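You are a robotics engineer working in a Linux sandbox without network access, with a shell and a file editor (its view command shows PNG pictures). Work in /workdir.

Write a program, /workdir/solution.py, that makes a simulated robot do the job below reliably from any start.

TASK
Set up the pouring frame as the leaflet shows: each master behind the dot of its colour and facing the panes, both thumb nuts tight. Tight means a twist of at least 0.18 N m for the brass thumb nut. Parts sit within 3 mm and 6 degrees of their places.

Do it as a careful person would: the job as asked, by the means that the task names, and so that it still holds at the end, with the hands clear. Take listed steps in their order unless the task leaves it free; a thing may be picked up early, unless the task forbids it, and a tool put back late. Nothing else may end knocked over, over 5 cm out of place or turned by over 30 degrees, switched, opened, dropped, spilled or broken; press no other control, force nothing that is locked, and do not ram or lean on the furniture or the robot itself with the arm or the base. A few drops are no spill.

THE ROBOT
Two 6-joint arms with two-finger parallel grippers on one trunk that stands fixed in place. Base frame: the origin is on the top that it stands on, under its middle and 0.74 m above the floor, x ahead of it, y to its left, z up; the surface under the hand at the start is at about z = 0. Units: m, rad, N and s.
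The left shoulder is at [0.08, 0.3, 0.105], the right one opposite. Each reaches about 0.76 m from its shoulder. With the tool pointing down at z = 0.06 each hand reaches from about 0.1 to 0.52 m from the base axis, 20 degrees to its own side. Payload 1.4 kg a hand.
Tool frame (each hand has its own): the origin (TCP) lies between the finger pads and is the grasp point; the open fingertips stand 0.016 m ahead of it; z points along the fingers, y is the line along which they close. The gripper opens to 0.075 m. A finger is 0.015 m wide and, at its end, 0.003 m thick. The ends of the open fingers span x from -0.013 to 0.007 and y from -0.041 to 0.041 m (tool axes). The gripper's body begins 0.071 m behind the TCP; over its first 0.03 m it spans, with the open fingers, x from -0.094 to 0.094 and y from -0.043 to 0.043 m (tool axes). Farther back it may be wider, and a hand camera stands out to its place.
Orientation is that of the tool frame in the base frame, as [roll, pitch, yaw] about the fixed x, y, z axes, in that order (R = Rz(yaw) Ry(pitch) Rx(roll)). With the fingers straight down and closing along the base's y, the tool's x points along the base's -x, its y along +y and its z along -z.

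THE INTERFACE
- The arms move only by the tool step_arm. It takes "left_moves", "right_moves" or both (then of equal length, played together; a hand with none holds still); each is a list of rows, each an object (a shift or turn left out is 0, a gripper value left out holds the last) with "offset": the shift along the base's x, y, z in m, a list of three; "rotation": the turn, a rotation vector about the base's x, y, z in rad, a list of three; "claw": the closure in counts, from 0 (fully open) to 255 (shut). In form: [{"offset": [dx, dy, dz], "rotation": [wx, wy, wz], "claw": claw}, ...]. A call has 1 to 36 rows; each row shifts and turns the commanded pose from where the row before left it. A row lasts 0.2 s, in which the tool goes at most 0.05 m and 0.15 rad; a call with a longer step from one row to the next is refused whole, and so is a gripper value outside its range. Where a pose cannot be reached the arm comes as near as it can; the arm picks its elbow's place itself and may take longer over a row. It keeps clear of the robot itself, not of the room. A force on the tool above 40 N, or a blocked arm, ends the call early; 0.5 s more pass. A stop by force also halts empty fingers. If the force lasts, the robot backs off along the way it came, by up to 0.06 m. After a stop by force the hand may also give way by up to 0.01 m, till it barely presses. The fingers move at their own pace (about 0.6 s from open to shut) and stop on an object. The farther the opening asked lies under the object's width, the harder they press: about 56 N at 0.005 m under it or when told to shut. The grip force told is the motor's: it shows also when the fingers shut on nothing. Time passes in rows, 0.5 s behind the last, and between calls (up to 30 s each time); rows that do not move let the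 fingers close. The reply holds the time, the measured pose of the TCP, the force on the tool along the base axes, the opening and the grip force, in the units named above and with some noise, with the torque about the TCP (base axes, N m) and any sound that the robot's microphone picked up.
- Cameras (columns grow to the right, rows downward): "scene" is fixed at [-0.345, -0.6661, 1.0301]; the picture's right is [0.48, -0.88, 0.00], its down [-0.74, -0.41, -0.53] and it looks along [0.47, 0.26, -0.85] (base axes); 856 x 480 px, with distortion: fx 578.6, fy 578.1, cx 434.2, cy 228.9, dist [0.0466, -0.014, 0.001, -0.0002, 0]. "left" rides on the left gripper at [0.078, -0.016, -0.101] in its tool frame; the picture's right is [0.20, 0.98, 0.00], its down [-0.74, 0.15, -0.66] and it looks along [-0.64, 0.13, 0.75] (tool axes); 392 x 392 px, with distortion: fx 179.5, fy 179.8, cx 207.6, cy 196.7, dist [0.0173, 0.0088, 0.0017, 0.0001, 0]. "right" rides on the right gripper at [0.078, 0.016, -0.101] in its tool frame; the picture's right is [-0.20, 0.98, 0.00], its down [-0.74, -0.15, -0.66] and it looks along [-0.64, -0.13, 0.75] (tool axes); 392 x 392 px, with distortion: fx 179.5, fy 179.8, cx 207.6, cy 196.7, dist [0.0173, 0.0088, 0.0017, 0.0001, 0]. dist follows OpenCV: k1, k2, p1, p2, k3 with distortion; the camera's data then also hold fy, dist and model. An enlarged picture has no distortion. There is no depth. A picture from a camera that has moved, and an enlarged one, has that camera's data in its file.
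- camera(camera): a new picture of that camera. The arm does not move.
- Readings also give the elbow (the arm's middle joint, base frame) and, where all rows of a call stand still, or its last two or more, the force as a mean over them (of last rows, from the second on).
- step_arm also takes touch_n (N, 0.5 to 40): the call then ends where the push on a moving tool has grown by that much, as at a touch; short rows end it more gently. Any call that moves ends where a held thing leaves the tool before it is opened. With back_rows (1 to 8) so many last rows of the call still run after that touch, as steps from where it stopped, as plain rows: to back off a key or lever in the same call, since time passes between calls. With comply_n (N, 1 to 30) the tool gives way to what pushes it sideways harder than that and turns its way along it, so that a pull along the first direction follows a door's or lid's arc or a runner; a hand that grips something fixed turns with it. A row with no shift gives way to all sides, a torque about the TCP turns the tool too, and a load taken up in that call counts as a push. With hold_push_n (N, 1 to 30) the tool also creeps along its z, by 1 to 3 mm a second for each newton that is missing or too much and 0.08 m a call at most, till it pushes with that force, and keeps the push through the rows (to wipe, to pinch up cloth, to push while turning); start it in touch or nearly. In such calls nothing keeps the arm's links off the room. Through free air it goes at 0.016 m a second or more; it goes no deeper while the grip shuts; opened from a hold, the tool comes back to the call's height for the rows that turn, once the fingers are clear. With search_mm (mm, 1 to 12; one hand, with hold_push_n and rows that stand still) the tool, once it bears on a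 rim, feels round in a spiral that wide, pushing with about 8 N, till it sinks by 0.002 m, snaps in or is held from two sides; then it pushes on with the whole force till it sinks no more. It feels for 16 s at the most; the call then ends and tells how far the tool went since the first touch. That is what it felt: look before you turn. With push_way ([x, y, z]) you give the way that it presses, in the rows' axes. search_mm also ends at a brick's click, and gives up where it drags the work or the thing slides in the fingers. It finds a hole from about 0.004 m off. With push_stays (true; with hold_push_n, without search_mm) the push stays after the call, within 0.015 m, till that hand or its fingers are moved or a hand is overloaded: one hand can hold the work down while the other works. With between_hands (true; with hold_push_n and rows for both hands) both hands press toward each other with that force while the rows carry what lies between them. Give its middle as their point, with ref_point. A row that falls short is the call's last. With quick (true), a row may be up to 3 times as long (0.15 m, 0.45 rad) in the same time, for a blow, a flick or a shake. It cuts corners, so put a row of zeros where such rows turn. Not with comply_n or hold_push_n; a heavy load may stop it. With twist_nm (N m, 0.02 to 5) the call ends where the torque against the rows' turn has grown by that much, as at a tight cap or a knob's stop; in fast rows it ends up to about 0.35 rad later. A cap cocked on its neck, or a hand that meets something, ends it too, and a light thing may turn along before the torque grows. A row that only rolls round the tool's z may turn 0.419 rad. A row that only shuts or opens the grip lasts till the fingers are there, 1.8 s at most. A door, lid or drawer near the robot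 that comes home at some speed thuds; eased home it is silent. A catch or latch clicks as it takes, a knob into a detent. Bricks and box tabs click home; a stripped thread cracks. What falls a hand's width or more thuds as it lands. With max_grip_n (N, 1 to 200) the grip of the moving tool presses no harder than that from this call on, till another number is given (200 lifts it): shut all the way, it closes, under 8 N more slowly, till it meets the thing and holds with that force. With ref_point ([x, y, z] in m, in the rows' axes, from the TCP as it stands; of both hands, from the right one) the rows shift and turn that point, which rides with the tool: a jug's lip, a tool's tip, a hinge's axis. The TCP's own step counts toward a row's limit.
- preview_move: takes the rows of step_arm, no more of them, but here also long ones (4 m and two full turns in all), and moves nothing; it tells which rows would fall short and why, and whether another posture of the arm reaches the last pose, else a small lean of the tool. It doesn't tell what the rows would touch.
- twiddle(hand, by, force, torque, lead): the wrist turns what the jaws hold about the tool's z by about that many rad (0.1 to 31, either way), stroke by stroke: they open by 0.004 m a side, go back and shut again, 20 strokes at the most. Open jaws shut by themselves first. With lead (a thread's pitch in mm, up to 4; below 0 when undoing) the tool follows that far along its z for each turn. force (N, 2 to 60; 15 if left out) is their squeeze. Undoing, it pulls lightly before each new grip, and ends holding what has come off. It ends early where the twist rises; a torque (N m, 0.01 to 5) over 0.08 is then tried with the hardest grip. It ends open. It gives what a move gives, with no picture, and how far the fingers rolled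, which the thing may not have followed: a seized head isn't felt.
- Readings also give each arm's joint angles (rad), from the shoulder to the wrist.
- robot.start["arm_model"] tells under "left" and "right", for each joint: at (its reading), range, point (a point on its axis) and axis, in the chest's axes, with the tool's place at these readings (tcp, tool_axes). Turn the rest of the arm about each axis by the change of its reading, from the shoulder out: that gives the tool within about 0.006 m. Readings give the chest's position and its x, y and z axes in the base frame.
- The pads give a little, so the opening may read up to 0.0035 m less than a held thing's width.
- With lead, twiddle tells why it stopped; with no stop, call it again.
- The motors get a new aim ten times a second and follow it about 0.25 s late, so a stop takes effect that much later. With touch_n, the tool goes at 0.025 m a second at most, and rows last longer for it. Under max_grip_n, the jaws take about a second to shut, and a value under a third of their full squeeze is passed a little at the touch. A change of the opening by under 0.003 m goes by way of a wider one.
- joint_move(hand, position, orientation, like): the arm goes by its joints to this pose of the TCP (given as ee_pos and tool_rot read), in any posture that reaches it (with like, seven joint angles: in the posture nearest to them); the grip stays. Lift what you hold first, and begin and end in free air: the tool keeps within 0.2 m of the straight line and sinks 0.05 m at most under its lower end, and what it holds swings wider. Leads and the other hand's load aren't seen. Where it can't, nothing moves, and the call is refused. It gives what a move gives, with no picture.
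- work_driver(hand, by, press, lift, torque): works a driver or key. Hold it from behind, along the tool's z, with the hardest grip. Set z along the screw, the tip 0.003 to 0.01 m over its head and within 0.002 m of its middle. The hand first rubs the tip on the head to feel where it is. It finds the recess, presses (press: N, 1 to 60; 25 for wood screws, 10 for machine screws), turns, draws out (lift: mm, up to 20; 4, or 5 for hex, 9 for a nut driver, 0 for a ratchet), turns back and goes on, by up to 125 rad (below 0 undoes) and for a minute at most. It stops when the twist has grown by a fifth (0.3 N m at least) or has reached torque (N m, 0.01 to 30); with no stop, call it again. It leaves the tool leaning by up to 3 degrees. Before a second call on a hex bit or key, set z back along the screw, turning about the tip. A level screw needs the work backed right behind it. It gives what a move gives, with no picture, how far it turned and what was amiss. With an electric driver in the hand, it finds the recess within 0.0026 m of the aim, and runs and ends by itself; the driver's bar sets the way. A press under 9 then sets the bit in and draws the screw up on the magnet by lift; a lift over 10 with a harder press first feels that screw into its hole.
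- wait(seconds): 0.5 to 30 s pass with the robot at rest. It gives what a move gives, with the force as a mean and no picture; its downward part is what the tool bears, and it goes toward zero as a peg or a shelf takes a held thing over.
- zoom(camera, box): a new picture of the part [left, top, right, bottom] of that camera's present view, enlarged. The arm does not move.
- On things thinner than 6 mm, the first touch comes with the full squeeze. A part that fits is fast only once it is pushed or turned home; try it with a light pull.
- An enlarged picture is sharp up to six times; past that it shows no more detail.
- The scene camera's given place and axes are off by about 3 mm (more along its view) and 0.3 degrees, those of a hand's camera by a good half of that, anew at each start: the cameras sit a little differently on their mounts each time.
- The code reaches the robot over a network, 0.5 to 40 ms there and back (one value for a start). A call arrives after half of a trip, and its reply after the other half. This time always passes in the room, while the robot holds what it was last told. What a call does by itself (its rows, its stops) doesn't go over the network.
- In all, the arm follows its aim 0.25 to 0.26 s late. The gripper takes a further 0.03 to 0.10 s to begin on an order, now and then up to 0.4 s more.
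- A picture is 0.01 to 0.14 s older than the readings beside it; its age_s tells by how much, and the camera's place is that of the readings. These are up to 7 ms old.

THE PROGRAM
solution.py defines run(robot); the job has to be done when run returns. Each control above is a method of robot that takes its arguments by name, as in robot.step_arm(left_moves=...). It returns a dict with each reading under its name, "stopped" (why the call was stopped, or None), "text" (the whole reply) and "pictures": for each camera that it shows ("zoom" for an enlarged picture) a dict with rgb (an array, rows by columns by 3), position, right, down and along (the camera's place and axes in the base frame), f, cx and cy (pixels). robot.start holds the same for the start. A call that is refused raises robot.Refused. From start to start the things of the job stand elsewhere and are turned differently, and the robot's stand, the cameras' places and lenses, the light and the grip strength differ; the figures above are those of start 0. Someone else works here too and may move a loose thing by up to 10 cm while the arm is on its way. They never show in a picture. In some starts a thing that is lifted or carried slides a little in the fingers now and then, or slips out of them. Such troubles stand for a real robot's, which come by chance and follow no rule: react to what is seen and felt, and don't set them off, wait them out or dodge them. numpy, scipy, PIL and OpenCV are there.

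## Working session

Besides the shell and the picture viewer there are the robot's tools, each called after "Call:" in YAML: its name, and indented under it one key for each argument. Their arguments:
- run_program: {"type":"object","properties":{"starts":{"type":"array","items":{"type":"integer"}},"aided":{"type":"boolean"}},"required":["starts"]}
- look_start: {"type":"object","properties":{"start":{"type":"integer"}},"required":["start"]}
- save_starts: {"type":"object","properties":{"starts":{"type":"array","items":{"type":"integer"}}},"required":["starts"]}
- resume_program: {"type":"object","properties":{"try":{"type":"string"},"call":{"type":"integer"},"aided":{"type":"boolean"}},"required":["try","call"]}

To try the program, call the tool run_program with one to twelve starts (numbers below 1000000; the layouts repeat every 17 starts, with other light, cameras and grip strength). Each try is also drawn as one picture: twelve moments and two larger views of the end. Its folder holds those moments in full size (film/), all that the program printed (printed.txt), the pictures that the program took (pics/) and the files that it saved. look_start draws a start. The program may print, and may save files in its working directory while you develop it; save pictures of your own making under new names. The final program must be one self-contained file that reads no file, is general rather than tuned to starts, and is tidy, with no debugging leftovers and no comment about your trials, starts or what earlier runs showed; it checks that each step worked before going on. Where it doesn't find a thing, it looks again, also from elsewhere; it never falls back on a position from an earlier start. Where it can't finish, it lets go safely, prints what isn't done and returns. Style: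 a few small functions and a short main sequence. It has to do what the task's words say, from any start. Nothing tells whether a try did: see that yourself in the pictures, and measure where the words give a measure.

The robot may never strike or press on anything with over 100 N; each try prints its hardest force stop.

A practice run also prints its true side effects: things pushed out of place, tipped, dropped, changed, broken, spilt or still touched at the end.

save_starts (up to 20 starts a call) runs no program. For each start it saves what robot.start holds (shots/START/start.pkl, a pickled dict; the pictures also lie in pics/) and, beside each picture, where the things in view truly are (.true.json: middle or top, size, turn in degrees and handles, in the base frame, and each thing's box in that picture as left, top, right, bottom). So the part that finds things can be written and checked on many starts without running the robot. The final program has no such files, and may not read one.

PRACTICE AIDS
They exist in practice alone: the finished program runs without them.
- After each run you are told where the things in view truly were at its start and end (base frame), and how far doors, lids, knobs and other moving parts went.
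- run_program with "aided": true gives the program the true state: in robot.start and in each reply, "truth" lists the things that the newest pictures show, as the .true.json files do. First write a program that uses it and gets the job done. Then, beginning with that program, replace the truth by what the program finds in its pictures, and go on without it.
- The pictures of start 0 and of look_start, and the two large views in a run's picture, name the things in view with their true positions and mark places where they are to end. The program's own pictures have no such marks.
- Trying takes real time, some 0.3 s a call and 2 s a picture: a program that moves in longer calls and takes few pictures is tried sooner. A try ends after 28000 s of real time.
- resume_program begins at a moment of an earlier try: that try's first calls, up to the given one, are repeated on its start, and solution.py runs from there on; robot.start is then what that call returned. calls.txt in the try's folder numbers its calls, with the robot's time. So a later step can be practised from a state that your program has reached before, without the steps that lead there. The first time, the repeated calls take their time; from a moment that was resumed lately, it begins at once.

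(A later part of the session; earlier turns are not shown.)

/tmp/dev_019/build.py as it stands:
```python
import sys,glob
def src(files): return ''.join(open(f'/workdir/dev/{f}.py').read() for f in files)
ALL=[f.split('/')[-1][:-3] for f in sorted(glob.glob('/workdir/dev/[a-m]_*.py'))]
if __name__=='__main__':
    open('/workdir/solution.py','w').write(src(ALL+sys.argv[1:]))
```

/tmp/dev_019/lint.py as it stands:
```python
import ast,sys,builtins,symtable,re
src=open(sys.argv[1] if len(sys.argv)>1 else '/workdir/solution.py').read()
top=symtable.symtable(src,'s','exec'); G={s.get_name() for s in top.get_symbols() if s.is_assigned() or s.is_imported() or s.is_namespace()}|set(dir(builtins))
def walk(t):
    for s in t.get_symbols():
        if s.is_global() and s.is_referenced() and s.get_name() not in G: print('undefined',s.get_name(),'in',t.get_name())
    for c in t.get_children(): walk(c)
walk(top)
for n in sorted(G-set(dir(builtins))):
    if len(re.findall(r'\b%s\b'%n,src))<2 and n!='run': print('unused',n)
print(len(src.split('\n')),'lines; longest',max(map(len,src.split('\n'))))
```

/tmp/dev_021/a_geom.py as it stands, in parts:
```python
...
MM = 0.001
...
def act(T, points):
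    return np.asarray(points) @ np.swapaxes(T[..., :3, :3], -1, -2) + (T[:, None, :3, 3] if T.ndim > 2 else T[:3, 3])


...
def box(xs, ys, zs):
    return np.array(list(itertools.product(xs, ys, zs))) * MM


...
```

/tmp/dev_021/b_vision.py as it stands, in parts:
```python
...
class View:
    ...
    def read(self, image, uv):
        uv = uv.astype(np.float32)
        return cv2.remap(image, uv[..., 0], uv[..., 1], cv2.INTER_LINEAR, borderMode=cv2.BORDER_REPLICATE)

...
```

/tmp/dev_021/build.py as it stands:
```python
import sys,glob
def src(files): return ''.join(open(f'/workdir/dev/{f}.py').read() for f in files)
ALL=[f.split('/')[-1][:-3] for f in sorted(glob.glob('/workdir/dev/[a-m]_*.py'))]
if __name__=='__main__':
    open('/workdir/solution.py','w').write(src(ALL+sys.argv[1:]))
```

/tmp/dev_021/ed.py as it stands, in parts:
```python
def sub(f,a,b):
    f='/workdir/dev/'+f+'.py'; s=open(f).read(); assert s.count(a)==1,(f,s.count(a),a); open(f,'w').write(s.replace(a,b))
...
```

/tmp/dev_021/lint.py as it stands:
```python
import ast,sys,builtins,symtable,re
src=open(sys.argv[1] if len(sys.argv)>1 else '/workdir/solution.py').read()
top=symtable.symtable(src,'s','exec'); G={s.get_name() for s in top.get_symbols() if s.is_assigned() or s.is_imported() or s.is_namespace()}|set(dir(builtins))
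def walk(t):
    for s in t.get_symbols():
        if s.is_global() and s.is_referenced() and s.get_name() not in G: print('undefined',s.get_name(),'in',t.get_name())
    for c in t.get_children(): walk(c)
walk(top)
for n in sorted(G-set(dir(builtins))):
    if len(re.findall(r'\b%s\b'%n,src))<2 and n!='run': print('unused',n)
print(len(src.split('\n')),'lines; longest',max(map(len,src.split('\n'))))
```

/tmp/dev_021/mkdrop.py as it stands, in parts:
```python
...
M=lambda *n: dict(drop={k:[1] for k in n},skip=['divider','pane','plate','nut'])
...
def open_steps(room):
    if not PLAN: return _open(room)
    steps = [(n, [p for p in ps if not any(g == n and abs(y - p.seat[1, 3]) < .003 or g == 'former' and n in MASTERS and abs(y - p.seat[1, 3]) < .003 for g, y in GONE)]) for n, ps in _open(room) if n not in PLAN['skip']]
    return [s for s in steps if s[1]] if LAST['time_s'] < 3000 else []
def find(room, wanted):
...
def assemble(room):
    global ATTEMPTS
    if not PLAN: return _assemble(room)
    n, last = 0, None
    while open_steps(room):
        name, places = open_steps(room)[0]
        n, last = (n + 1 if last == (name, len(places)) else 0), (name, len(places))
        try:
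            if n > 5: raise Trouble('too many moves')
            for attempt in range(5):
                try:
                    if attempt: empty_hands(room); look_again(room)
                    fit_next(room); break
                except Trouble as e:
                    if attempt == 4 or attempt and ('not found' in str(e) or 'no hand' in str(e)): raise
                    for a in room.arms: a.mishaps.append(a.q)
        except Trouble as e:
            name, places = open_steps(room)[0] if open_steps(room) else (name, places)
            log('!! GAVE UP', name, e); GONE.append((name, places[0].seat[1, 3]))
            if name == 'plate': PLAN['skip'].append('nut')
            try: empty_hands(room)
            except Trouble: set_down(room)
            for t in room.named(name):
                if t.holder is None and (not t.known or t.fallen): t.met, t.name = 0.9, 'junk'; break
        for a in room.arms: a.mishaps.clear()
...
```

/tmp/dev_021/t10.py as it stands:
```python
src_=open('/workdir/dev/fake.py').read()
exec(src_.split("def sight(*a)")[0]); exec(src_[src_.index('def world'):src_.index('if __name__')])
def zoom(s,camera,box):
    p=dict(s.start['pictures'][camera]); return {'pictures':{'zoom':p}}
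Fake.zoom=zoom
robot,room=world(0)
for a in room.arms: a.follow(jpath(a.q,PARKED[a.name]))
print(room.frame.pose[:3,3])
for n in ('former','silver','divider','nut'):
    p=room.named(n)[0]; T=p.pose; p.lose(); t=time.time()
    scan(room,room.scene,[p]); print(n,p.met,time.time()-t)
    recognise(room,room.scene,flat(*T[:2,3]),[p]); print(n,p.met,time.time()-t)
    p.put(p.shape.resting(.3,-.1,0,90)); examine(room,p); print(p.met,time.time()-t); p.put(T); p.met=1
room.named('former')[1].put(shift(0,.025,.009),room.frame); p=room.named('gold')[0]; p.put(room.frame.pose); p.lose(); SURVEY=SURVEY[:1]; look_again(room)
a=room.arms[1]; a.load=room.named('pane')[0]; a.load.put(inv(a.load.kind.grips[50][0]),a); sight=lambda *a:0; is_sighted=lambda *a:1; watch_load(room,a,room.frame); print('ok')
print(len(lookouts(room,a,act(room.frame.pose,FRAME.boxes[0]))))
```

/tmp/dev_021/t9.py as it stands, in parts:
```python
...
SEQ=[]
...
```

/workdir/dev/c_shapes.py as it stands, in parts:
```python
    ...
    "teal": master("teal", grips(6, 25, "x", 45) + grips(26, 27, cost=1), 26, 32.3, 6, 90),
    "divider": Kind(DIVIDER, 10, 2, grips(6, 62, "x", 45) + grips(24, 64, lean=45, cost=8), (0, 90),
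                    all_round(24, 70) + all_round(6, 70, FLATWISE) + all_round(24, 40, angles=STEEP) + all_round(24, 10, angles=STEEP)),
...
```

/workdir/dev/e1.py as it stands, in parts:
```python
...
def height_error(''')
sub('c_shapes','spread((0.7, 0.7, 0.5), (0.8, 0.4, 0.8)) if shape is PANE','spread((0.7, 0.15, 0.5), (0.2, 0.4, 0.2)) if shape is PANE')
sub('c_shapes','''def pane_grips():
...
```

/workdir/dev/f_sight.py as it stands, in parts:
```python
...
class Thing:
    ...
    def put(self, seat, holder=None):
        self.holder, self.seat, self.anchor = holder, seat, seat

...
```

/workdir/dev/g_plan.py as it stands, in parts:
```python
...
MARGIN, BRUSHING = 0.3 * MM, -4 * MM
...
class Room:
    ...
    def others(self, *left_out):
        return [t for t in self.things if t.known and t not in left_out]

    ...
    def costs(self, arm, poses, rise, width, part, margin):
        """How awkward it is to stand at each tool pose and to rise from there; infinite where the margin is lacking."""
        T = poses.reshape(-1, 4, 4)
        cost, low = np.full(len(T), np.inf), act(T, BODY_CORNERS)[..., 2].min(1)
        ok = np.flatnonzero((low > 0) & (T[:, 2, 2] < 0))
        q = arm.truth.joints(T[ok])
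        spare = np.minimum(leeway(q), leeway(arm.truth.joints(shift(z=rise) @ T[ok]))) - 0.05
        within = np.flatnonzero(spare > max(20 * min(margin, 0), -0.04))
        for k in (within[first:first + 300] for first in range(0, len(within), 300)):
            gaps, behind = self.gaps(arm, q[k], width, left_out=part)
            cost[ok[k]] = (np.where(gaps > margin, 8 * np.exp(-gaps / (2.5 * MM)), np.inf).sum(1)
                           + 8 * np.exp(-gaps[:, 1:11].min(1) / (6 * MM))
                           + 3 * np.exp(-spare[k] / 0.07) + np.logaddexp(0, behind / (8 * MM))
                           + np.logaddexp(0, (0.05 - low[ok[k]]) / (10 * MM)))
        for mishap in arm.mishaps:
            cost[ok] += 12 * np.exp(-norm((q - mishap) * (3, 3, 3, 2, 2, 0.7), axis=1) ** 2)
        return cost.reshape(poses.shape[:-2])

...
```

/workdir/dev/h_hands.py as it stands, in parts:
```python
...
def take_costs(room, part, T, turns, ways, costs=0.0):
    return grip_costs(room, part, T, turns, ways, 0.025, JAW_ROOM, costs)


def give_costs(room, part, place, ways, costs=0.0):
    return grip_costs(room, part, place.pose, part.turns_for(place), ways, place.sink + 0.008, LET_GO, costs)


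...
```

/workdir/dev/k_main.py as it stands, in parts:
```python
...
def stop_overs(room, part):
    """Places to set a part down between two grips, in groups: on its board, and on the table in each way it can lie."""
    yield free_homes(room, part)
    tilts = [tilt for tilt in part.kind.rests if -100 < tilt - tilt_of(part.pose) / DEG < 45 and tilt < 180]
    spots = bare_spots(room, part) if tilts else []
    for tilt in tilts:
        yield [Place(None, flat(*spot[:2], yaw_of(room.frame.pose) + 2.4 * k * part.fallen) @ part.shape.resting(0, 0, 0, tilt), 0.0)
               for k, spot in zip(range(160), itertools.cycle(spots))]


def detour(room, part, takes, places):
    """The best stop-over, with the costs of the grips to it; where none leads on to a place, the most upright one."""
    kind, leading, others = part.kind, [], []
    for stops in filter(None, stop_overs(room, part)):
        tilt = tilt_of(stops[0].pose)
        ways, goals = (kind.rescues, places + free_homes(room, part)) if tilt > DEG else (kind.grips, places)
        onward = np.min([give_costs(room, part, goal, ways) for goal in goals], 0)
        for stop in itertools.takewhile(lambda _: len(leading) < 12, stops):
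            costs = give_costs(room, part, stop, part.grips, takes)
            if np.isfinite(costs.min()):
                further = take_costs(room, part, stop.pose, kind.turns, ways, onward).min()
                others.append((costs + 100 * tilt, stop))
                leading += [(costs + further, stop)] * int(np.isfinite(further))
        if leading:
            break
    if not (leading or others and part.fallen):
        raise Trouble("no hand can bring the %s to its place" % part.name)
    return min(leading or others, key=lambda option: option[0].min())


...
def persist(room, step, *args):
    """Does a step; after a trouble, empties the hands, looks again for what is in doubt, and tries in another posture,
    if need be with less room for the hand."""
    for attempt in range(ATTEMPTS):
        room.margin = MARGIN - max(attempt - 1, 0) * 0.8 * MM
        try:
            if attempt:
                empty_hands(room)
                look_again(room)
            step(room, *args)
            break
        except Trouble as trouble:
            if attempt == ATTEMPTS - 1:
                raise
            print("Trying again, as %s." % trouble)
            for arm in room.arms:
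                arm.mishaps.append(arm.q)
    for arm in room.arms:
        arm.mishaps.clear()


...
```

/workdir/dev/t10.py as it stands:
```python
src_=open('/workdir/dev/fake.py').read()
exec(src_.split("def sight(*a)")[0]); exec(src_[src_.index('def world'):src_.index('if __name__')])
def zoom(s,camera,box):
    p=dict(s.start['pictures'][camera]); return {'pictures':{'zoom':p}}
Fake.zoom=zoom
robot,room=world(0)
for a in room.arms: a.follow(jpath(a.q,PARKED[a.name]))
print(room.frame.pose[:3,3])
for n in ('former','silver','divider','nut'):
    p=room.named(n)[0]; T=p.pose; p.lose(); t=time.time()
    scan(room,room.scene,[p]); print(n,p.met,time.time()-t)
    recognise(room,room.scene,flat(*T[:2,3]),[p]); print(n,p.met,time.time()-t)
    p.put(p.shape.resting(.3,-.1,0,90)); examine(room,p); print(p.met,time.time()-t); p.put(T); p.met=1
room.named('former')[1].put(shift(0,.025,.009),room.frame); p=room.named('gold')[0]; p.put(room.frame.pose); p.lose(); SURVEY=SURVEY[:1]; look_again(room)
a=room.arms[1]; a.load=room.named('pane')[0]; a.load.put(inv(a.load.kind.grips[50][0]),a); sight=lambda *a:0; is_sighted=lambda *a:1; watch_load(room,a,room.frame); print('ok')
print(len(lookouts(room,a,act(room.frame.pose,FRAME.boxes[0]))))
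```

```bash
cd /workdir; cat dev/fake.py; cat dev/t9.py
```

```text
# offline check of planning only: perfect robot, no pictures.  args: starts (>=100: jittered variants of start%17... ) or run names
exec(open('/workdir/dev/lib.py').read())
import json,time,glob,builtins
NAMES={'sprue former':'former','band master':'gold','signet master':'silver','stone master':'copper','heart master':'teal','aluminium divider':'divider','clear pane':'pane','top plate':'plate','thumb nut':'nut'}
class Fake:
    class Refused(Exception): pass
    def __init__(s,start): s.start=start; s.r={k:v for k,v in start.items() if k!='pictures'}; s.r['stopped']=None; s.rows=0; s.hold=.026
    def step_arm(s,**k):
        for h in BASES:
            for row in k.get(h+'_moves',[]):
                s.rows+=1
                assert norm(row.get('offset',0))<=.05 and norm(row.get('rotation',0))<=.15, row
                s.r[h+'_ee_pos']=np.array(s.r[h+'_ee_pos'])+row.get('offset',0)
                s.r[h+'_tool_rot']=(Rotation.from_rotvec(row.get('rotation',[0,0,0]))*Rotation.from_euler('xyz',s.r[h+'_tool_rot'])).as_euler('xyz')
                if 'claw' in row: s.r[h+'_gripper_width']=max(.075*(1-row['claw']/255),s.hold if row['claw']==255 else 0)
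        return dict(s.r)
def sight(*a): return True
is_seen=locate=locate_load=look_again=confirm=sight
def lower(arm,goal,e): arm.glide(goal@inv(arm.load.seat)); return True
def stroke(arm,nut,tools,*a): OUT.append('%s%dx%d'%(arm.name[0].upper(),np.degrees(np.arccos(-tools[0][2,2])),len(tools))); return .1
def height_error(*a): return 0
def watch_load(*a): pass
def bare_spots(room,part):
    r=norm(part.shape.points-part.shape.middle,axis=1).max()+.02
    spots=[p for p in GROUND[::8,::8].reshape(-1,3) if norm(p-MIDDLE)<.25 and norm(p)>.06+r and all((np.abs(act(inv(t.pose),p))[:2]>t.shape.points.max(0)[:2]+r).any() for t in room.others(part) if not t.holder)]
    return sorted(spots,key=lambda p:norm(p-MIDDLE))[:120]
_detour=detour
def detour(*a):
    c,s=_detour(*a); OUT.append('RELAY%.0f'%(tilt_of(s.pose)/DEG)); return c,s
_route=Room.route; OUT=[]
def route(self,arm,goal):
    names=['table','p0','p1','p2','o1','o2','o3','baseL','footL','baseR','footR']+[t.name for t in self.others(arm.load) for _ in t.shape.boxes]+['own']
    try: path,pace=_route(self,arm,goal)
    except Trouble:
        g=self.gaps(arm,np.array([arm.q,goal]),arm.width,arm.load)[0]; OUT.append('FAIL%s%s'%([names[k] for k in g.argmin(1)],g.min(1)*1e3)); raise
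    g,b=self.gaps(arm,path,arm.width,arm.load); i,k=np.unravel_index(g.argmin(),g.shape)
    if g.min()<.004: OUT.append('[%s %.0f @%d/%d]'%(names[k],g.min()*1e3,i,len(path)))
    if b.max()>.03: OUT.append('[back %.0f]'%(b.max()*1e3))
    return path,pace
Room.route=route
_pick=pick
def pick(room,arm,part,grip):
    arm.robot.hold=grip[1]; OUT.append('%s:%s%d'%(part.name[:2],arm.name[0].upper(),np.degrees(np.arccos(-grip[0][2,2])))+('!' if grip[2]>3.9 else '')); _pick(room,arm,part,grip); arm.robot.hold0=grip[1]
def world(s):
    rng=np.random.default_rng(s); jit=s>=17; s%=17
    robot=Fake(pickle.load(open(f'shots/{s}/start.pkl','rb'))); room=Room(robot); tr={}
    for p in room.things: p.put(None)
    for c in ('scene','left','right'):
        for t in json.load(open(f'shots/{s}/pics/000_{c}.true.json'))['things']: tr[(t['name'],*t['centre'])]=t
    W=flat(*rng.normal(0,.012,2)*jit,rng.normal(0,.02)*jit)
    for t in tr.values():
        if 'pouring frame'==t['name']: room.frame.put(W@truth_pose(t))
        for k,n in NAMES.items():
            if k in t['name'] and not t['tilt']: [p for p in room.named(n) if p.seat is None][0].put(W@truth_pose(t,0 if n=='divider' else 90))
    for b,ps,x in (('master board',[room.named(n)[0] for n in MASTERS],-.0242),('divider board',room.named('divider'),0),('pane board',room.named('pane'),0)):
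        ok=[p for p in ps if p.seat is not None]
        if len(ok)<len(ps): ps[2].put(ok[0].pose@inv(ok[1].pose)@ok[0].pose if len(ok)==2 and ok[0].pose[0,3]>ok[1].pose[0,3] else ok[1].pose@inv(ok[0].pose)@ok[1].pose)
        B=room.named(b)[0]; B.put(flat(*np.mean([p.pose[:2,3] for p in ps],0),yaw_of(ps[0].pose))@shift(x))
        for p in ps: p.lodge(inv(B.pose)@p.pose,B)
    if room.named('plate')[0].seat is None: room.named('plate')[0].put(room.frame.pose@shift(.12))
    for p in room.things:
        while p.seat is None:
            q=np.array([rng.uniform(.1,.45),room.frame.pose[1,3]-rng.uniform(.2,.5),0])
            if norm(q-BASES['right'])>.14 and norm(q)>.11 and all((np.abs(act(inv(t.pose),q))[:2]>t.shape.points.max(0)[:2]+.035).any() for t in room.others()): p.put(flat(*q[:2]))
        p.met=1
    room.back=max(act(t.pose,t.shape.points)[:,0].max() for t in room.others() if t.name in SLAB_TINTS)+.02; room.dots=['silver','gold','copper','teal']
    for a in room.arms:
        if jit: a.truth.adopt(rng.normal(0,.7,len(a.truth.SIZES))*np.r_[np.ones(12),.1,.1,.3,np.ones(6)])
    return robot,room
if __name__=='__main__':
  for s in sys.argv[1:]:
    if '_' in s: room=room_from(s,robot=Fake); robot=room.scene.robot
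    else: robot,room=world(int(s))
    for a in room.arms: a.follow(jpath(a.q,PARKED[a.name]))
    t0=time.time(); OUT.clear()
    def persist(room,step,*a): return step(room,*a)
    try:
        assemble(room)
        for n in room.named('nut'): tighten(room,n)
    except Trouble as e: OUT.append('XXX(%s)'%e)
    print(s,*[o for i,o in enumerate(OUT) if o!=OUT[i-1] or ':' in o],'%.0fs'%(time.time()-t0),flush=True)
exec(open('/workdir/dev/fake.py').read().split("if __name__")[0])
_nm=next_move
def next_move(room,parts,places):
    t=time.time(); r=_nm(room,parts,places); part,place,arm,grip=r
    c=(take_costs(room,part,part.pose,part.approaches,[grip]))[room.arms.index(arm),0],give_costs(room,part,place,[grip])[room.arms.index(arm),0]
    T=part.pose@best_turn(room,arm,part,part.pose,part.approaches,grip[0],.025,grip[1]+JAW_ROOM)@grip[0]
    U=place.pose@best_turn(room,arm,part,place.pose,part.kind.turns,grip[0],place.sink+.008,grip[1]+LET_GO)@grip[0]
    SEQ.append('%s %.0f>%.0f lean %.0f/%.0f own%.0f c%.0f/%.0f %s %.0fs;'%(arm.name[0],tilt_of(part.pose)/DEG,tilt_of(place.pose)/DEG,180-tilt_of(T)/DEG,180-tilt_of(U)/DEG,grip[2],*c,place.holder.name[:5] if place.holder else '',time.time()-t)); return r
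SEQ=[]
for k in map(int,sys.argv[1:]):
    rng=np.random.default_rng(k); s=[0,1,3,4,5,6,7,8,9,10,11,12,14,15,16][k%15]
    robot,room=world(s); OUT.clear(); SEQ.clear()
    for a in room.arms: a.follow(jpath(a.q,PARKED[a.name]))
    name=['former','gold','divider','nut','copper','former','teal','silver'][k%8]
    for n,seats in leaflet(room):
        if n==name: break
        for p,seat in zip(room.named(n),seats): p.put(seat,room.frame)
    part=room.named(name)[0]; a=part.pose[:3,3]; b=room.frame.pose[:3,3]; part.put(None)
    tilt=rng.choice([t for t in part.kind.rests if t])
    while True:
        p=a+(b-a)*rng.uniform()+rng.normal(0,.04,3); p[2]=0
        T=flat(*p[:2],rng.uniform(0,7))@part.shape.resting(0,0,room.floors(p)[-1]+.0002,tilt)
        if box_gaps(act(T,part.shape.skin)[None],np.zeros(len(part.shape.skin)),[(t.pose,c) for t in room.others() for c in t.shape.boxes]).min()>0 and norm(p)>.09: break
    part.put(T); z=room.floors(p)[-1]
    try:
        for _ in range(5):
            fit_next(room)
            if part.holder is room.frame: break
    except Trouble as e: SEQ.append('XXX %s'%e)
    print(k,name,(p[:2]*1e3).round(),'z%.0f'%(z*1e3),'t%d'%tilt,'OK' if part.holder is room.frame else 'FAIL',*SEQ,*[o for o in OUT if o[0]=='['],flush=True)
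```

```bash
cd /workdir; cp -r dev /tmp/dev_022a; (python3 dev/fake.py 0 1 2 3 4 5 6 7 8 > /tmp/f1.txt 2>&1 &  python3 dev/fake.py 9 10 11 12 13 14 15 16 > /tmp/f2.txt 2>&1; wait); cat /tmp/f1.txt /tmp/f2.txt
```

```text
0 fo:R0 fo:R14 fo:R22 fo:R37 si:R0 go:R7 co:R7 te:R0 di:R15 di:R7 di:R7 pa:R15 pa:R29 pl:R0 nu:R15 nu:R7 R0x13 51s
1 fo:R7 fo:R22 fo:R14 fo:R15 [back 43] [back 42] si:R29 go:R15 co:R15 te:R7 di:L15 di:L7 di:L7 pa:R29 pa:R29 pl:L15 nu:R15 RELAY0 nu:R7 nu:L15 R7x12 L0x13 71s
Traceback (most recent call last):
  File "/workdir/dev/fake.py", line 73, in <module>
    else: robot,room=world(int(s))
                     ~~~~~^^^^^^^^
  File "/workdir/dev/fake.py", line 58, in world
    B=room.named(b)[0]; B.put(flat(*np.mean([p.pose[:2,3] for p in ps],0),yaw_of(ps[0].pose))@shift(x))
                                             ^^^^^^
  File "<string>", line 703, in pose
ValueError: matmul: Input operand 1 does not have enough dimensions (has 0, gufunc core with signature (n?,k),(k,m?)->(n?,m?) requires 1)
9 fo:L7 fo:R7 fo:R14 fo:L7 si:R29 go:R15 co:R7 te:R0 di:R15 di:R15 di:L15 pa:R22 pa:R22 pl:L22 nu:R15 nu:R22 L7x12 R7x13 61s
10 fo:L14 fo:R29 fo:L37 fo:R37 si:L7 go:L7 co:L0 te:L29 di:L15 di:L7 di:L0 pa:L22 pa:L29 pl:L7 nu:R22 RELAY0 nu:R29 nu:L15 L7x13 L7x12 62s
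11 fo:L0 fo:L14 fo:L14 fo:R22 si:L7 go:L15 co:L29 te:R15 di:L15 di:L7 di:L7 pa:L29 pa:L37 pl:L15 nu:R22 nu:L29 L0x13 L7x13 46s
12 fo:L0 fo:L7 fo:L14 fo:L14 si:R45 go:L15 co:R29 te:R15 di:L7 di:L7 di:L7 pa:R37 pa:R37 pl:L22 nu:L22 nu:R14 L15x9 L7x13 50s
Traceback (most recent call last):
  File "/workdir/dev/fake.py", line 73, in <module>
    else: robot,room=world(int(s))
                     ~~~~~^^^^^^^^
  File "/workdir/dev/fake.py", line 58, in world
    B=room.named(b)[0]; B.put(flat(*np.mean([p.pose[:2,3] for p in ps],0),yaw_of(ps[0].pose))@shift(x))
                                             ^^^^^^
  File "<string>", line 703, in pose
ValueError: matmul: Input operand 1 does not have enough dimensions (has 0, gufunc core with signature (n?,k),(k,m?)->(n?,m?) requires 1)
```

```bash
cd /workdir; ls runs | tail -50 | tr '\n' ' '; (python3 dev/fake.py 3 4 5 6 7 8 > /tmp/f1.txt 2>&1 &  python3 dev/fake.py 14 15 16 021_start2 016_start30 > /tmp/f2.txt 2>&1; wait); cat /tmp/f1.txt /tmp/f2.txt
```

```text
013_start10 013_start12 013_start6 013_start9 014_start9 015_start10 015_start12 015_start2 015_start6 015_start9 016_start19 016_start20 016_start24 016_start27 016_start30 016_start31 016_start32 016_start33 017_start11 017_start2 017_start34 017_start35 017_start37 017_start41 017_start47 017_start48 017_start5 017_start50 017_start8 017_start9 018_start0 019_start34 019_start37 019_start47 019_start48 019_start50 019_start53 020_start34 021_start0 021_start1 021_start10 021_start11 021_start2 021_start3 021_start4 021_start5 021_start6 021_start7 021_start8 021_start9 3 fo:R7 fo:R15 fo:L14 fo:R14 [back 60] [back 57] si:R29 go:R15 co:R15 te:R7 di:L15 di:L15 di:L7 pa:R22 pa:R29 pl:L15 nu:R15 nu:R29 L7x13 R7x13 65s
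4 fo:L0 fo:L14 fo:L14 fo:R22 si:L29 go:L7 co:L29 te:R15 di:L15 di:L15 di:L7 pa:L29 pa:R37 pl:L7 nu:R22 nu:L22 L7x13 55s
5 fo:L0 fo:R0 fo:L14 fo:R14 si:R29 go:R15 co:R7 te:R7 di:L15 di:L15 di:L7 pa:R22 pa:R22 pl:L7 nu:R29 nu:R14 R7x13 L0x13 64s
6 fo:L0 fo:L14 fo:L14 fo:R7 si:R29 go:R15 co:R15 te:R7 di:L15 di:L7 di:L7 pa:R29 pa:R29 pl:L15 nu:R15 RELAY0 nu:R0 nu:L15 R7x13 L0x13 91s
7 fo:R7 fo:L14 fo:L29 fo:R14 [back 64] si:R29 go:L15 co:R15 te:R7 di:L15 di:L7 di:L7 pa:R29 pa:R29 pl:L15 nu:R15 RELAY0 nu:R0 nu:L15 R7x13 L0x13 67s
8 fo:L0 fo:L7 fo:L14 fo:L14 si:L29 go:L7 co:R29 te:R15 di:L7 di:L7 di:L7 pa:L37 pa:R37 pl:L15 nu:R22 RELAY0 nu:R0 nu:L15 L7x13 L0x13 41s
14 fo:R29 fo:R22 fo:L14 fo:L29 [o1 -5 @78/80] [o1 -0 @2/71] si:L7 go:L7 co:L22 te:R15 di:L7 di:L7 di:L0 pa:L22 pa:L37 pl:L15 nu:R22 RELAY0 nu:R0 nu:L15 L0x13 L7x13 74s
15 fo:R7 fo:R15 fo:R14 fo:R14 si:R29 go:R7 co:R7 te:R0 di:L29 di:L22 di:L15 pa:R22 pa:R22 pl:R22 nu:R7 nu:R22 R7x13 L7x12 48s
16 fo:R7 fo:L14 fo:R29 fo:L14 si:L7 go:L7 co:L7 te:R7 di:L7 di:L7 di:L0 pa:L29 pa:L37 pl:L7 nu:L22 nu:R22 L0x13 L7x13 74s
021_start2 fo:L0 fo:L22 fo:L14 fo:L0 si:L29 go:L7 co:R29 te:L22 di:L15 di:L15 di:L7 pa:L22 pa:L29 pl:L15 nu:L15 nu:R22 L0x13 L7x12 72s
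016_start30 fo:R0 fo:R14 fo:R14 fo:R7 si:R29 go:R7 co:R0 te:R0 di:R7 di:R15 di:R7 pa:R22 pa:R22 pl:R7 nu:R7 nu:R15 R0x13 55s
```

```bash
cd /workdir; cat > /tmp/e.py <<'EOF'
import sys; sys.path.insert(0,'/workdir/dev'); from ed import *
sub('c_shapes','lean=45, cost=8), (0, 90),','lean=45, cost=8), (90,),')
EOF
cat dev/ed.py; python3 /tmp/e.py; grep -n '"divider": Kind' dev/c_shapes.py
python3 - <<'EOF'
s=open('/workdir/dev/mkdrop.py').read()
import re
s=re.sub(r"\nP=\{.*\n","\nP={1:F,7:F,10:F,6:dict(F,undo=1),4:M('gold','copper','teal'),11:M('silver','gold','teal')}\n",s)
s=s.replace("LAST['time_s'] < 3000","LAST['time_s'] < 2000")
s=s.replace("                try:\n                    if attempt: empty","                room.margin = MARGIN - max(attempt - 1, 0) * 0.8 * MM\n                try:\n                    if attempt: empty")
open('/workdir/dev/mkdrop.py','w').write(s)
EOF
python3 dev/mkdrop.py; (timeout 280 python3 dev/t9.py 0 5 8 13 16 21 24 29 > /tmp/f1.txt 2>&1 & timeout 280 python3 dev/t9.py 1 2 3 4 6 7 10 18 > /tmp/f2.txt 2>&1; wait); cat /tmp/f1.txt /tmp/f2.txt
```

```text
def sub(f,a,b):
    f='/workdir/dev/'+f+'.py'; s=open(f).read(); assert s.count(a)==1,(f,s.count(a),a); open(f,'w').write(s.replace(a,b))
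def between(f,a,b,new):
    p='/workdir/dev/'+f+'.py'; s=open(p).read(); i=s.index(a); j=s.index(b,i) if b else len(s); open(p,'w').write(s[:i]+new+s[j:])
116:    "divider": Kind(DIVIDER, 10, 2, grips(6, 62, "x", 45) + grips(24, 64, lean=45, cost=8), (90,),
1 gold [354.   1.] z16 t90 OK l 90>0 lean 30/71 own6 c13/17 frame 1s;
2 divider [253. 219.] z0 t90 FAIL l 90>90 lean 0/0 own6 c8/8  25s; l 90>90 lean 0/0 own6 c8/8  27s; l 90>90 lean 0/0 own6 c8/8  25s; l 90>90 lean 0/0 own6 c8/8  24s; l 90>90 lean 0/0 own6 c8/8  30s;
3 nut [ 199. -101.] z0 t180 OK r 180>104 lean 30/46 own6 c11/7  42s; r 104>0 lean 22/82 own0 c2/2 frame 5s;
4 copper [ 268. -141.] z14 t86 OK r 86>0 lean 41/45 own8 c12/7 frame 2s;
6 teal [ 348. -132.] z0 t90 FAIL XXX no hand can bring the teal to its place
7 silver [272.  27.] z0 t87 OK l 87>87 lean 3/3 own6 c7/7  22s; l 87>0 lean 42/45 own8 c12/9 maste 1s; l 0>0 lean 30/30 own0 c0/2 frame 0s;
```

```bash
cd /workdir; cat > /tmp/t9x.py <<'EOF'
import faulthandler; faulthandler.dump_traceback_later(60, exit=True)
exec(open('/workdir/dev/t9.py').read())
EOF
(python3 /tmp/t9x.py 0 > /tmp/f1.txt 2>&1 & timeout 200 python3 dev/t9.py 5 8 13 16 21 24 29 > /tmp/f2.txt 2>&1; wait); cat /tmp/f1.txt /tmp/f2.txt
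```

```text
Timeout (0:01:00)!
Thread 0x00007f9b60127780 (most recent call first):
  File "<string>", line 926 in box_gaps
  File "<string>", line 999 in gaps
  File "<string>", line 1010 in costs
  File "<string>", line 1094 in turn_costs
  File "<string>", line 1104 in grip_costs
  File "<string>", line 1113 in give_costs
  File "<string>", line 1692 in detour
  File "<string>", line 29 in detour
  File "<string>", line 1718 in next_move
  File "<string>", line 4 in next_move
  File "<string>", line 1737 in fit_next
  File "<string>", line 27 in <module>
  File "/tmp/t9x.py", line 2 in <module>
5 former [269.  44.] z16 t180 OK r 180>90 lean 45/45 own6 c11/9  165s; l 90>0 lean 45/45 own7 c11/10 frame 8s; l 8>0 lean 7/15 own0 c3/4 frame 1s;
```

```bash
cd /workdir; cat > /tmp/e.py <<'EOF'
import sys; sys.path.insert(0,'/workdir/dev'); from ed import *
sub('g_plan','''        ok = np.flatnonzero((low > 0) & (T[:, 2, 2] < 0))
''','''        tips = act(T, box((-5.5, 6.2), (-width / 2 / MM, width / 2 / MM), [15.5]))[..., 2].min(1)
        ok = np.flatnonzero((low > 0) & (tips > margin) & (T[:, 2, 2] < 0))
''')
sub('k_main','''        for stop in itertools.takewhile(lambda _: len(leading) < 12, stops):
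            costs = give_costs(room, part, stop, part.grips, takes)
            if np.isfinite(costs.min()):
                further = take_costs(room, part, stop.pose, kind.turns, ways, onward).min()
                others.append((costs + 100 * tilt, stop))
                leading += [(costs + further, stop)] * int(np.isfinite(further))
''','''        for k, stop in enumerate(itertools.takewhile(lambda _: len(leading) < 10, stops)):
            further = take_costs(room, part, stop.pose, kind.turns, ways, onward).min()
            costs = give_costs(room, part, stop, part.grips, takes) if np.isfinite(further) or k < 16 else np.inf
            if np.isfinite(costs).any():
                others.append((costs + 100 * tilt, stop))
                leading += [(costs + further, stop)] * int(np.isfinite(further))
''')
sub('k_main','zip(range(160), itertools.cycle(spots))','zip(range(60 if part.fallen else len(spots)), itertools.cycle(spots))')
EOF
python3 /tmp/e.py;  (timeout 280 python3 dev/t9.py 0 5 8 13 16 21 24 29 > /tmp/f1.txt 2>&1 & timeout 280 python3 dev/t9.py 10 18 26 34 42 6 14 22 > /tmp/f2.txt 2>&1; wait); cat /tmp/f1.txt /tmp/f2.txt
```

```text
10 divider [256. 309.] z0 t90 FAIL l 90>90 lean 30/30 own11 c22/12  7s; l 90>90 lean 0/0 own6 c8/8  10s; l 90>90 lean 0/0 own6 c8/8  9s; l 90>90 lean 0/0 own6 c8/8  9s; l 90>90 lean 0/0 own6 c8/8  9s;
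18 divider [298. 332.] z0 t90 FAIL l 90>90 lean 15/15 own11 c14/11  8s; r 90>90 lean 0/0 own6 c8/8  9s; l 90>90 lean 0/0 own6 c8/8  11s; l 90>90 lean 0/0 own6 c8/8  10s; l 90>90 lean 0/0 own6 c8/8  10s;
26 divider [140. 232.] z15 t90 FAIL XXX no hand can bring the divider to its place
34 divider [255. 336.] z0 t90 OK l 90>90 lean 0/0 own6 c8/9  9s; l 90>0 lean 30/60 own11 c18/8 divid 1s; l 0>0 lean 15/15 own0 c0/1 frame 1s; l 0>0 lean 15/15 own0 c0/2 frame 1s;
42 divider [223. 311.] z0 t90 FAIL l 90>90 lean 15/15 own11 c29/11  9s; r 90>90 lean 0/0 own6 c8/8  10s; l 90>90 lean 0/0 own6 c8/8  9s; l 90>90 lean 0/0 own6 c8/8  8s; l 90>90 lean 0/0 own6 c8/8  10s;
6 teal [ 348. -132.] z0 t90 FAIL XXX no hand can bring the teal to its place
```

```bash
cd /workdir; cat > /tmp/e.py <<'EOF'
import sys; sys.path.insert(0,'/workdir/dev'); from ed import *
sub('c_shapes','lean=45, cost=8), (90,),','lean=45, cost=8), (0, 90),')
EOF
python3 /tmp/e.py; cat > /tmp/t9x.py <<'EOF'
src=open('/workdir/dev/t9.py').read().replace("time.time()-t)); return r","time.time()-t)); print(SEQ[-1],flush=True); return r").replace("    part.put(T);","    print(k,name,p,tilt,flush=True); part.put(T);")
exec(src)
EOF
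(timeout 150 python3 /tmp/t9x.py 0 > /tmp/f1.txt 2>&1 & timeout 150 python3 /tmp/t9x.py 5 8 13 16 21 24 29 > /tmp/f2.txt 2>&1; wait); cat /tmp/f1.txt /tmp/f2.txt
```

```text
0 former [ 0.13 -0.39  0.  ] 180
5 former [0.27 0.04 0.  ] 180
```

```bash
cd /workdir; cat > /tmp/t9y.py <<'EOF'
src=open('/workdir/dev/t9.py').read().replace("time.time()-t)); return r","time.time()-t)); print(SEQ[-1],flush=True); return r").replace("    part.put(T);","    print(k,name,p,tilt,flush=True); part.put(T);")
src=src.replace("SEQ=[]","""SEQ=[]
_gc=grip_costs
def grip_costs(room, part, T, turns, ways, rise, spare, costs):
    t=time.time(); r=_gc(room, part, T, turns, ways, rise, spare, costs); print('  gc',len(turns),np.isfinite(costs+np.zeros((2,len(ways)))).sum(),'->',np.isfinite(r).sum(),'%.1fs'%(time.time()-t),flush=True); return r
""")
exec(src)
EOF
(timeout 100 python3 /tmp/t9y.py 0 > /tmp/f1.txt 2>&1 & timeout 100 python3 /tmp/t9y.py 8 13 > /tmp/f2.txt 2>&1; wait); head -30 /tmp/f1.txt; head -30 /tmp/f2.txt
```

```text
0 former [ 0.13 -0.39  0.  ] 180
  gc 24 1980 -> 17 5.4s
  gc 120 17 -> 0 0.1s
  gc 120 17 -> 0 0.0s
  gc 120 17 -> 0 0.0s
  gc 120 17 -> 0 0.0s
  gc 120 1980 -> 238 40.2s
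  gc 120 1980 -> 318 34.5s
8 former [ 0.3  -0.03  0.  ] 180
  gc 24 1980 -> 415 10.9s
  gc 120 415 -> 0 0.2s
  gc 120 415 -> 0 0.1s
  gc 120 415 -> 0 0.2s
  gc 120 415 -> 0 0.2s
  gc 120 1980 -> 456 56.8s
```

```bash
cd /workdir; python3 dev/build.py && python3 dev/lint.py; python3 dev/build.py z_util y_aid y_drop; python3 -c "
import ast;ast.parse(open('/workdir/solution.py').read())"; timeout 100 python3 dev/t10.py 2>&1 | tail -5; cp -r dev /tmp/dev_022; df -h /workdir | tail -1; du -sh runs
```

```text
1816 lines; longest 144
/dev/vda        252G   11G   72G  13% /
8.8G	runs
```

Call:
run_program:
  starts: [1,7,10,6,4,11,65,68,71,60,66,63]
  aided: true

```text
start 1: the program crashed; ended at 549 s after 171 calls; force stops 0; side effects: none; picture: runs/022_start1/film.png
truly, at the start (base frame, m): pouring frame middle [0.319, 0.085, 0.056], turned -94.0 degrees; brass sprue former middle [0.418, 0.068, 0.01], turned -24.0 degrees; silver signet master middle [0.315, -0.202, 0.026], turned -95.0 degrees; brass sprue former middle [0.352, -0.43, 0.011], turned 116.0 degrees; gold band master middle [0.323, -0.114, 0.025], turned -95.0 degrees; brass sprue former middle [0.491, -0.131, 0.011], turned 92.0 degrees; copper stone master middle [0.311, -0.245, 0.029], turned -95.0 degrees; brass sprue former middle [0.123, -0.191, 0.011], turned -151.0 degrees; teal heart master middle [0.319, -0.158, 0.025], turned -95.0 degrees; aluminium divider middle [0.295, 0.306, 0.044], turned -5.0 degrees; aluminium divider middle [0.349, 0.301, 0.044], turned -5.0 degrees; aluminium divider middle [0.404, 0.296, 0.044], turned -5.0 degrees; clear pane middle [0.385, -0.224, 0.04], turned -88.0 degrees; clear pane middle [0.427, -0.223, 0.04], turned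 -88.0 degrees; blue top plate middle [0.416, 0.037, 0.005], turned -93.0 degrees; brass thumb nut middle [0.278, -0.398, 0.008], turned -67.0 degrees
truly, at the end (base frame, m): pouring frame middle [0.319, 0.085, 0.056], turned -94.0 degrees; brass sprue former middle [0.418, 0.068, 0.01], turned -24.0 degrees; silver signet master middle [0.315, -0.202, 0.026], turned -95.0 degrees; brass sprue former middle [0.336, 0.015, 0.024], turned 1.0 degrees; gold band master middle [0.323, -0.114, 0.025], turned -95.0 degrees; copper stone master middle [0.311, -0.245, 0.029], turned -95.0 degrees; brass sprue former middle [0.123, -0.191, 0.011], turned -151.0 degrees; teal heart master middle [0.319, -0.158, 0.025], turned -95.0 degrees; aluminium divider middle [0.295, 0.306, 0.044], turned -5.0 degrees; aluminium divider middle [0.349, 0.301, 0.044], turned -5.0 degrees; aluminium divider middle [0.404, 0.296, 0.044], turned -5.0 degrees; clear pane middle [0.385, -0.224, 0.04], turned -88.0 degrees; clear pane middle [0.427, -0.223, 0.04], turned -88.0 degrees; blue top plate middle [0.416, 0.037, 0.005], turned -93.0 degrees; brass thumb nut middle [0.278, -0.398, 0.008], turned -67.0 degrees; brass thumb nut middle [0.238, -0.31, 0.008], turned -92.0 degrees
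Traceback (most recent call last):
  File "solution.py", line 1995, in run
    _run2(robot)
    ~~~~~^^^^^^^
  File "solution.py", line 1926, in run
    _run(Watch(robot)); save(ROOM[0], 'end'); log('END', LAST.get('time_s'))
    ~~~~^^^^^^^^^^^^^^
  File "solution.py", line 1808, in run
    assemble(room)
    ~~~~~~~~^^^^^^
  File "solution.py", line 1968, in assemble
    fit_next(room); break
    ~~~~~~~~^^^^^^
  File "solution.py", line 1854, in g
    try: r = f(*a, **k)
             ~^^^^^^^^^
  File "solution.py", line 1739, in fit_next
    pick(room, arm, part, grip)
    ~~~~^^^^^^^^^^^^^^^^^^^^^^^
  File "solution.py", line 1854, in g
    try: r = f(*a, **k)
             ~^^^^^^^^^
  File "solution.py", line 1132, in pick
    locate(room, arm, part, again)
    ~~~~~~^^^^^^^^^^^^^^^^^^^^^^^^
  File "solution.py", line 854, in locate
    elif not is_seen(room, arm, part, (5 if again or part.fallen else 20) * MM):
             ~~~~~~~^^^^^^^^^^^^^^^^^^^^^^^^^^^^^^^^^^^^^^^^^^^^^^^^^^^^^^^^^^^
  File "solution.py", line 839, in is_seen
    T, _, met = match(arm, part.shape, [guess] + [part.pose] * part.rescued, doubt, reach, room.screens(part))
                                                 ~~~~~~~~~~~~^~~~~~~~~~~~~~
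TypeError: can't multiply sequence by non-int of type 'numpy.bool'

start 7: the program crashed; ended at 385 s after 152 calls; force stops 0; side effects: none; picture: runs/022_start7/film.png
truly, at the start (base frame, m): pouring frame middle [0.322, 0.076, 0.056], turned -90.0 degrees; brass sprue former middle [0.494, 0.001, 0.011], turned -124.0 degrees; silver signet master middle [0.219, -0.197, 0.026], turned -97.0 degrees; brass sprue former middle [0.254, 0.11, 0.011], turned 16.0 degrees; gold band master middle [0.229, -0.11, 0.025], turned -97.0 degrees; brass sprue former middle [0.32, -0.383, 0.011], turned 94.0 degrees; copper stone master middle [0.213, -0.241, 0.029], turned -97.0 degrees; brass sprue former middle [0.54, -0.267, 0.011], turned 72.0 degrees; teal heart master middle [0.224, -0.154, 0.025], turned -97.0 degrees; aluminium divider middle [0.25, 0.308, 0.044], turned -6.0 degrees; aluminium divider middle [0.304, 0.303, 0.044], turned -6.0 degrees; aluminium divider middle [0.359, 0.297, 0.044], turned -6.0 degrees; clear pane middle [0.394, -0.189, 0.04], turned -98.0 degrees; clear pane middle [0.436, -0.196, 0.04], turned -98.0 degrees; blue top plate middle [0.427, 0.064, 0.005], turned -84.0 degrees; brass thumb nut middle [0.278, -0.323, 0.008], turned -16.0 degrees
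truly, at the end (base frame, m): pouring frame middle [0.322, 0.076, 0.056], turned -90.0 degrees; brass sprue former middle [0.494, 0.001, 0.011], turned -124.0 degrees; silver signet master middle [0.219, -0.197, 0.026], turned -97.0 degrees; gold band master middle [0.229, -0.11, 0.025], turned -97.0 degrees; brass sprue former middle [0.261, -0.386, 0.008], turned 92.0 degrees; copper stone master middle [0.213, -0.241, 0.029], turned -97.0 degrees; brass sprue former middle [0.54, -0.267, 0.011], turned 72.0 degrees; teal heart master middle [0.224, -0.154, 0.025], turned -97.0 degrees; aluminium divider middle [0.25, 0.308, 0.044], turned -6.0 degrees; aluminium divider middle [0.304, 0.303, 0.044], turned -6.0 degrees; aluminium divider middle [0.359, 0.297, 0.044], turned -6.0 degrees; clear pane middle [0.394, -0.189, 0.04], turned -98.0 degrees; clear pane middle [0.436, -0.196, 0.04], turned -98.0 degrees; blue top plate middle [0.427, 0.064, 0.005], turned -84.0 degrees; brass thumb nut middle [0.278, -0.323, 0.008], turned -16.0 degrees; brass thumb nut middle [0.216, -0.316, 0.008], turned -87.0 degrees
Traceback (most recent call last):
  File "solution.py", line 1995, in run
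    _run2(robot)
    ~~~~~^^^^^^^
  File "solution.py", line 1926, in run
    _run(Watch(robot)); save(ROOM[0], 'end'); log('END', LAST.get('time_s'))
    ~~~~^^^^^^^^^^^^^^
  File "solution.py", line 1808, in run
    assemble(room)
    ~~~~~~~~^^^^^^
  File "solution.py", line 1968, in assemble
    fit_next(room); break
    ~~~~~~~~^^^^^^
  File "solution.py", line 1854, in g
    try: r = f(*a, **k)
             ~^^^^^^^^^
  File "solution.py", line 1739, in fit_next
    pick(room, arm, part, grip)
    ~~~~^^^^^^^^^^^^^^^^^^^^^^^
  File "solution.py", line 1854, in g
    try: r = f(*a, **k)
             ~^^^^^^^^^
  File "solution.py", line 1132, in pick
    locate(room, arm, part, again)
    ~~~~~~^^^^^^^^^^^^^^^^^^^^^^^^
  File "solution.py", line 854, in locate
    elif not is_seen(room, arm, part, (5 if again or part.fallen else 20) * MM):
             ~~~~~~~^^^^^^^^^^^^^^^^^^^^^^^^^^^^^^^^^^^^^^^^^^^^^^^^^^^^^^^^^^^
  File "solution.py", line 839, in is_seen
    T, _, met = match(arm, part.shape, [guess] + [part.pose] * part.rescued, doubt, reach, room.screens(part))
                                                 ~~~~~~~~~~~~^~~~~~~~~~~~~~
TypeError: can't multiply sequence by non-int of type 'numpy.bool'

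start 10: the program crashed; ended at 438 s after 149 calls; force stops 0; side effects: none; picture: runs/022_start10/film.png
truly, at the start (base frame, m): pouring frame middle [0.36, 0.189, 0.056], turned -90.0 degrees; brass sprue former middle [0.463, 0.089, 0.011], turned 168.0 degrees; silver signet master middle [0.191, -0.078, 0.026], turned -71.0 degrees; brass sprue former middle [0.508, -0.16, 0.011], turned -169.0 degrees; gold band master middle [0.163, 0.005, 0.025], turned -71.0 degrees; brass sprue former middle [0.24, -0.23, 0.011], turned -56.0 degrees; copper stone master middle [0.206, -0.12, 0.029], turned -71.0 degrees; brass sprue former middle [0.552, -0.251, 0.011], turned -162.0 degrees; teal heart master middle [0.177, -0.037, 0.025], turned -71.0 degrees; aluminium divider middle [0.203, 0.408, 0.044], turned -15.0 degrees; aluminium divider middle [0.256, 0.394, 0.044], turned -15.0 degrees; aluminium divider middle [0.309, 0.379, 0.044], turned -15.0 degrees; clear pane middle [0.382, -0.088, 0.04], turned -86.0 degrees; clear pane middle [0.424, -0.085, 0.04], turned -86.0 degrees; blue top plate middle [0.477, 0.271, 0.005], turned 82.0 degrees; brass thumb nut middle [0.138, -0.225, 0.008], turned -57.0 degrees
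truly, at the end (base frame, m): pouring frame middle [0.36, 0.189, 0.056], turned -90.0 degrees; brass sprue former middle [0.447, 0.105, 0.008], turned 117.0 degrees; silver signet master middle [0.191, -0.078, 0.026], turned -71.0 degrees; brass sprue former middle [0.508, -0.16, 0.011], turned -169.0 degrees; gold band master middle [0.163, 0.005, 0.025], turned -71.0 degrees; brass sprue former middle [0.24, -0.23, 0.011], turned -56.0 degrees; copper stone master middle [0.206, -0.12, 0.029], turned -71.0 degrees; brass sprue former middle [0.552, -0.251, 0.011], turned -162.0 degrees; teal heart master middle [0.177, -0.037, 0.025], turned -71.0 degrees; aluminium divider middle [0.203, 0.408, 0.044], turned -15.0 degrees; aluminium divider middle [0.256, 0.394, 0.044], turned -15.0 degrees; aluminium divider middle [0.309, 0.379, 0.044], turned -15.0 degrees; clear pane middle [0.382, -0.088, 0.04], turned -86.0 degrees; clear pane middle [0.424, -0.085, 0.04], turned -86.0 degrees; blue top plate middle [0.477, 0.271, 0.005], turned 82.0 degrees; brass thumb nut middle [0.138, -0.225, 0.008], turned -57.0 degrees
Traceback (most recent call last):
  File "solution.py", line 1995, in run
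    _run2(robot)
    ~~~~~^^^^^^^
  File "solution.py", line 1926, in run
    _run(Watch(robot)); save(ROOM[0], 'end'); log('END', LAST.get('time_s'))
    ~~~~^^^^^^^^^^^^^^
  File "solution.py", line 1808, in run
    assemble(room)
    ~~~~~~~~^^^^^^
  File "solution.py", line 1968, in assemble
    fit_next(room); break
    ~~~~~~~~^^^^^^
  File "solution.py", line 1854, in g
    try: r = f(*a, **k)
             ~^^^^^^^^^
  File "solution.py", line 1739, in fit_next
    pick(room, arm, part, grip)
    ~~~~^^^^^^^^^^^^^^^^^^^^^^^
  File "solution.py", line 1854, in g
    try: r = f(*a, **k)
             ~^^^^^^^^^
  File "solution.py", line 1132, in pick
    locate(room, arm, part, again)
    ~~~~~~^^^^^^^^^^^^^^^^^^^^^^^^
  File "solution.py", line 854, in locate
    elif not is_seen(room, arm, part, (5 if again or part.fallen else 20) * MM):
             ~~~~~~~^^^^^^^^^^^^^^^^^^^^^^^^^^^^^^^^^^^^^^^^^^^^^^^^^^^^^^^^^^^
  File "solution.py", line 839, in is_seen
    T, _, met = match(arm, part.shape, [guess] + [part.pose] * part.rescued, doubt, reach, room.screens(part))
                                                 ~~~~~~~~~~~~^~~~~~~~~~~~~~
TypeError: can't multiply sequence by non-int of type 'numpy.bool'

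start 6: the program crashed; ended at 388 s after 132 calls; force stops 0; side effects: none; picture: runs/022_start6/film.png
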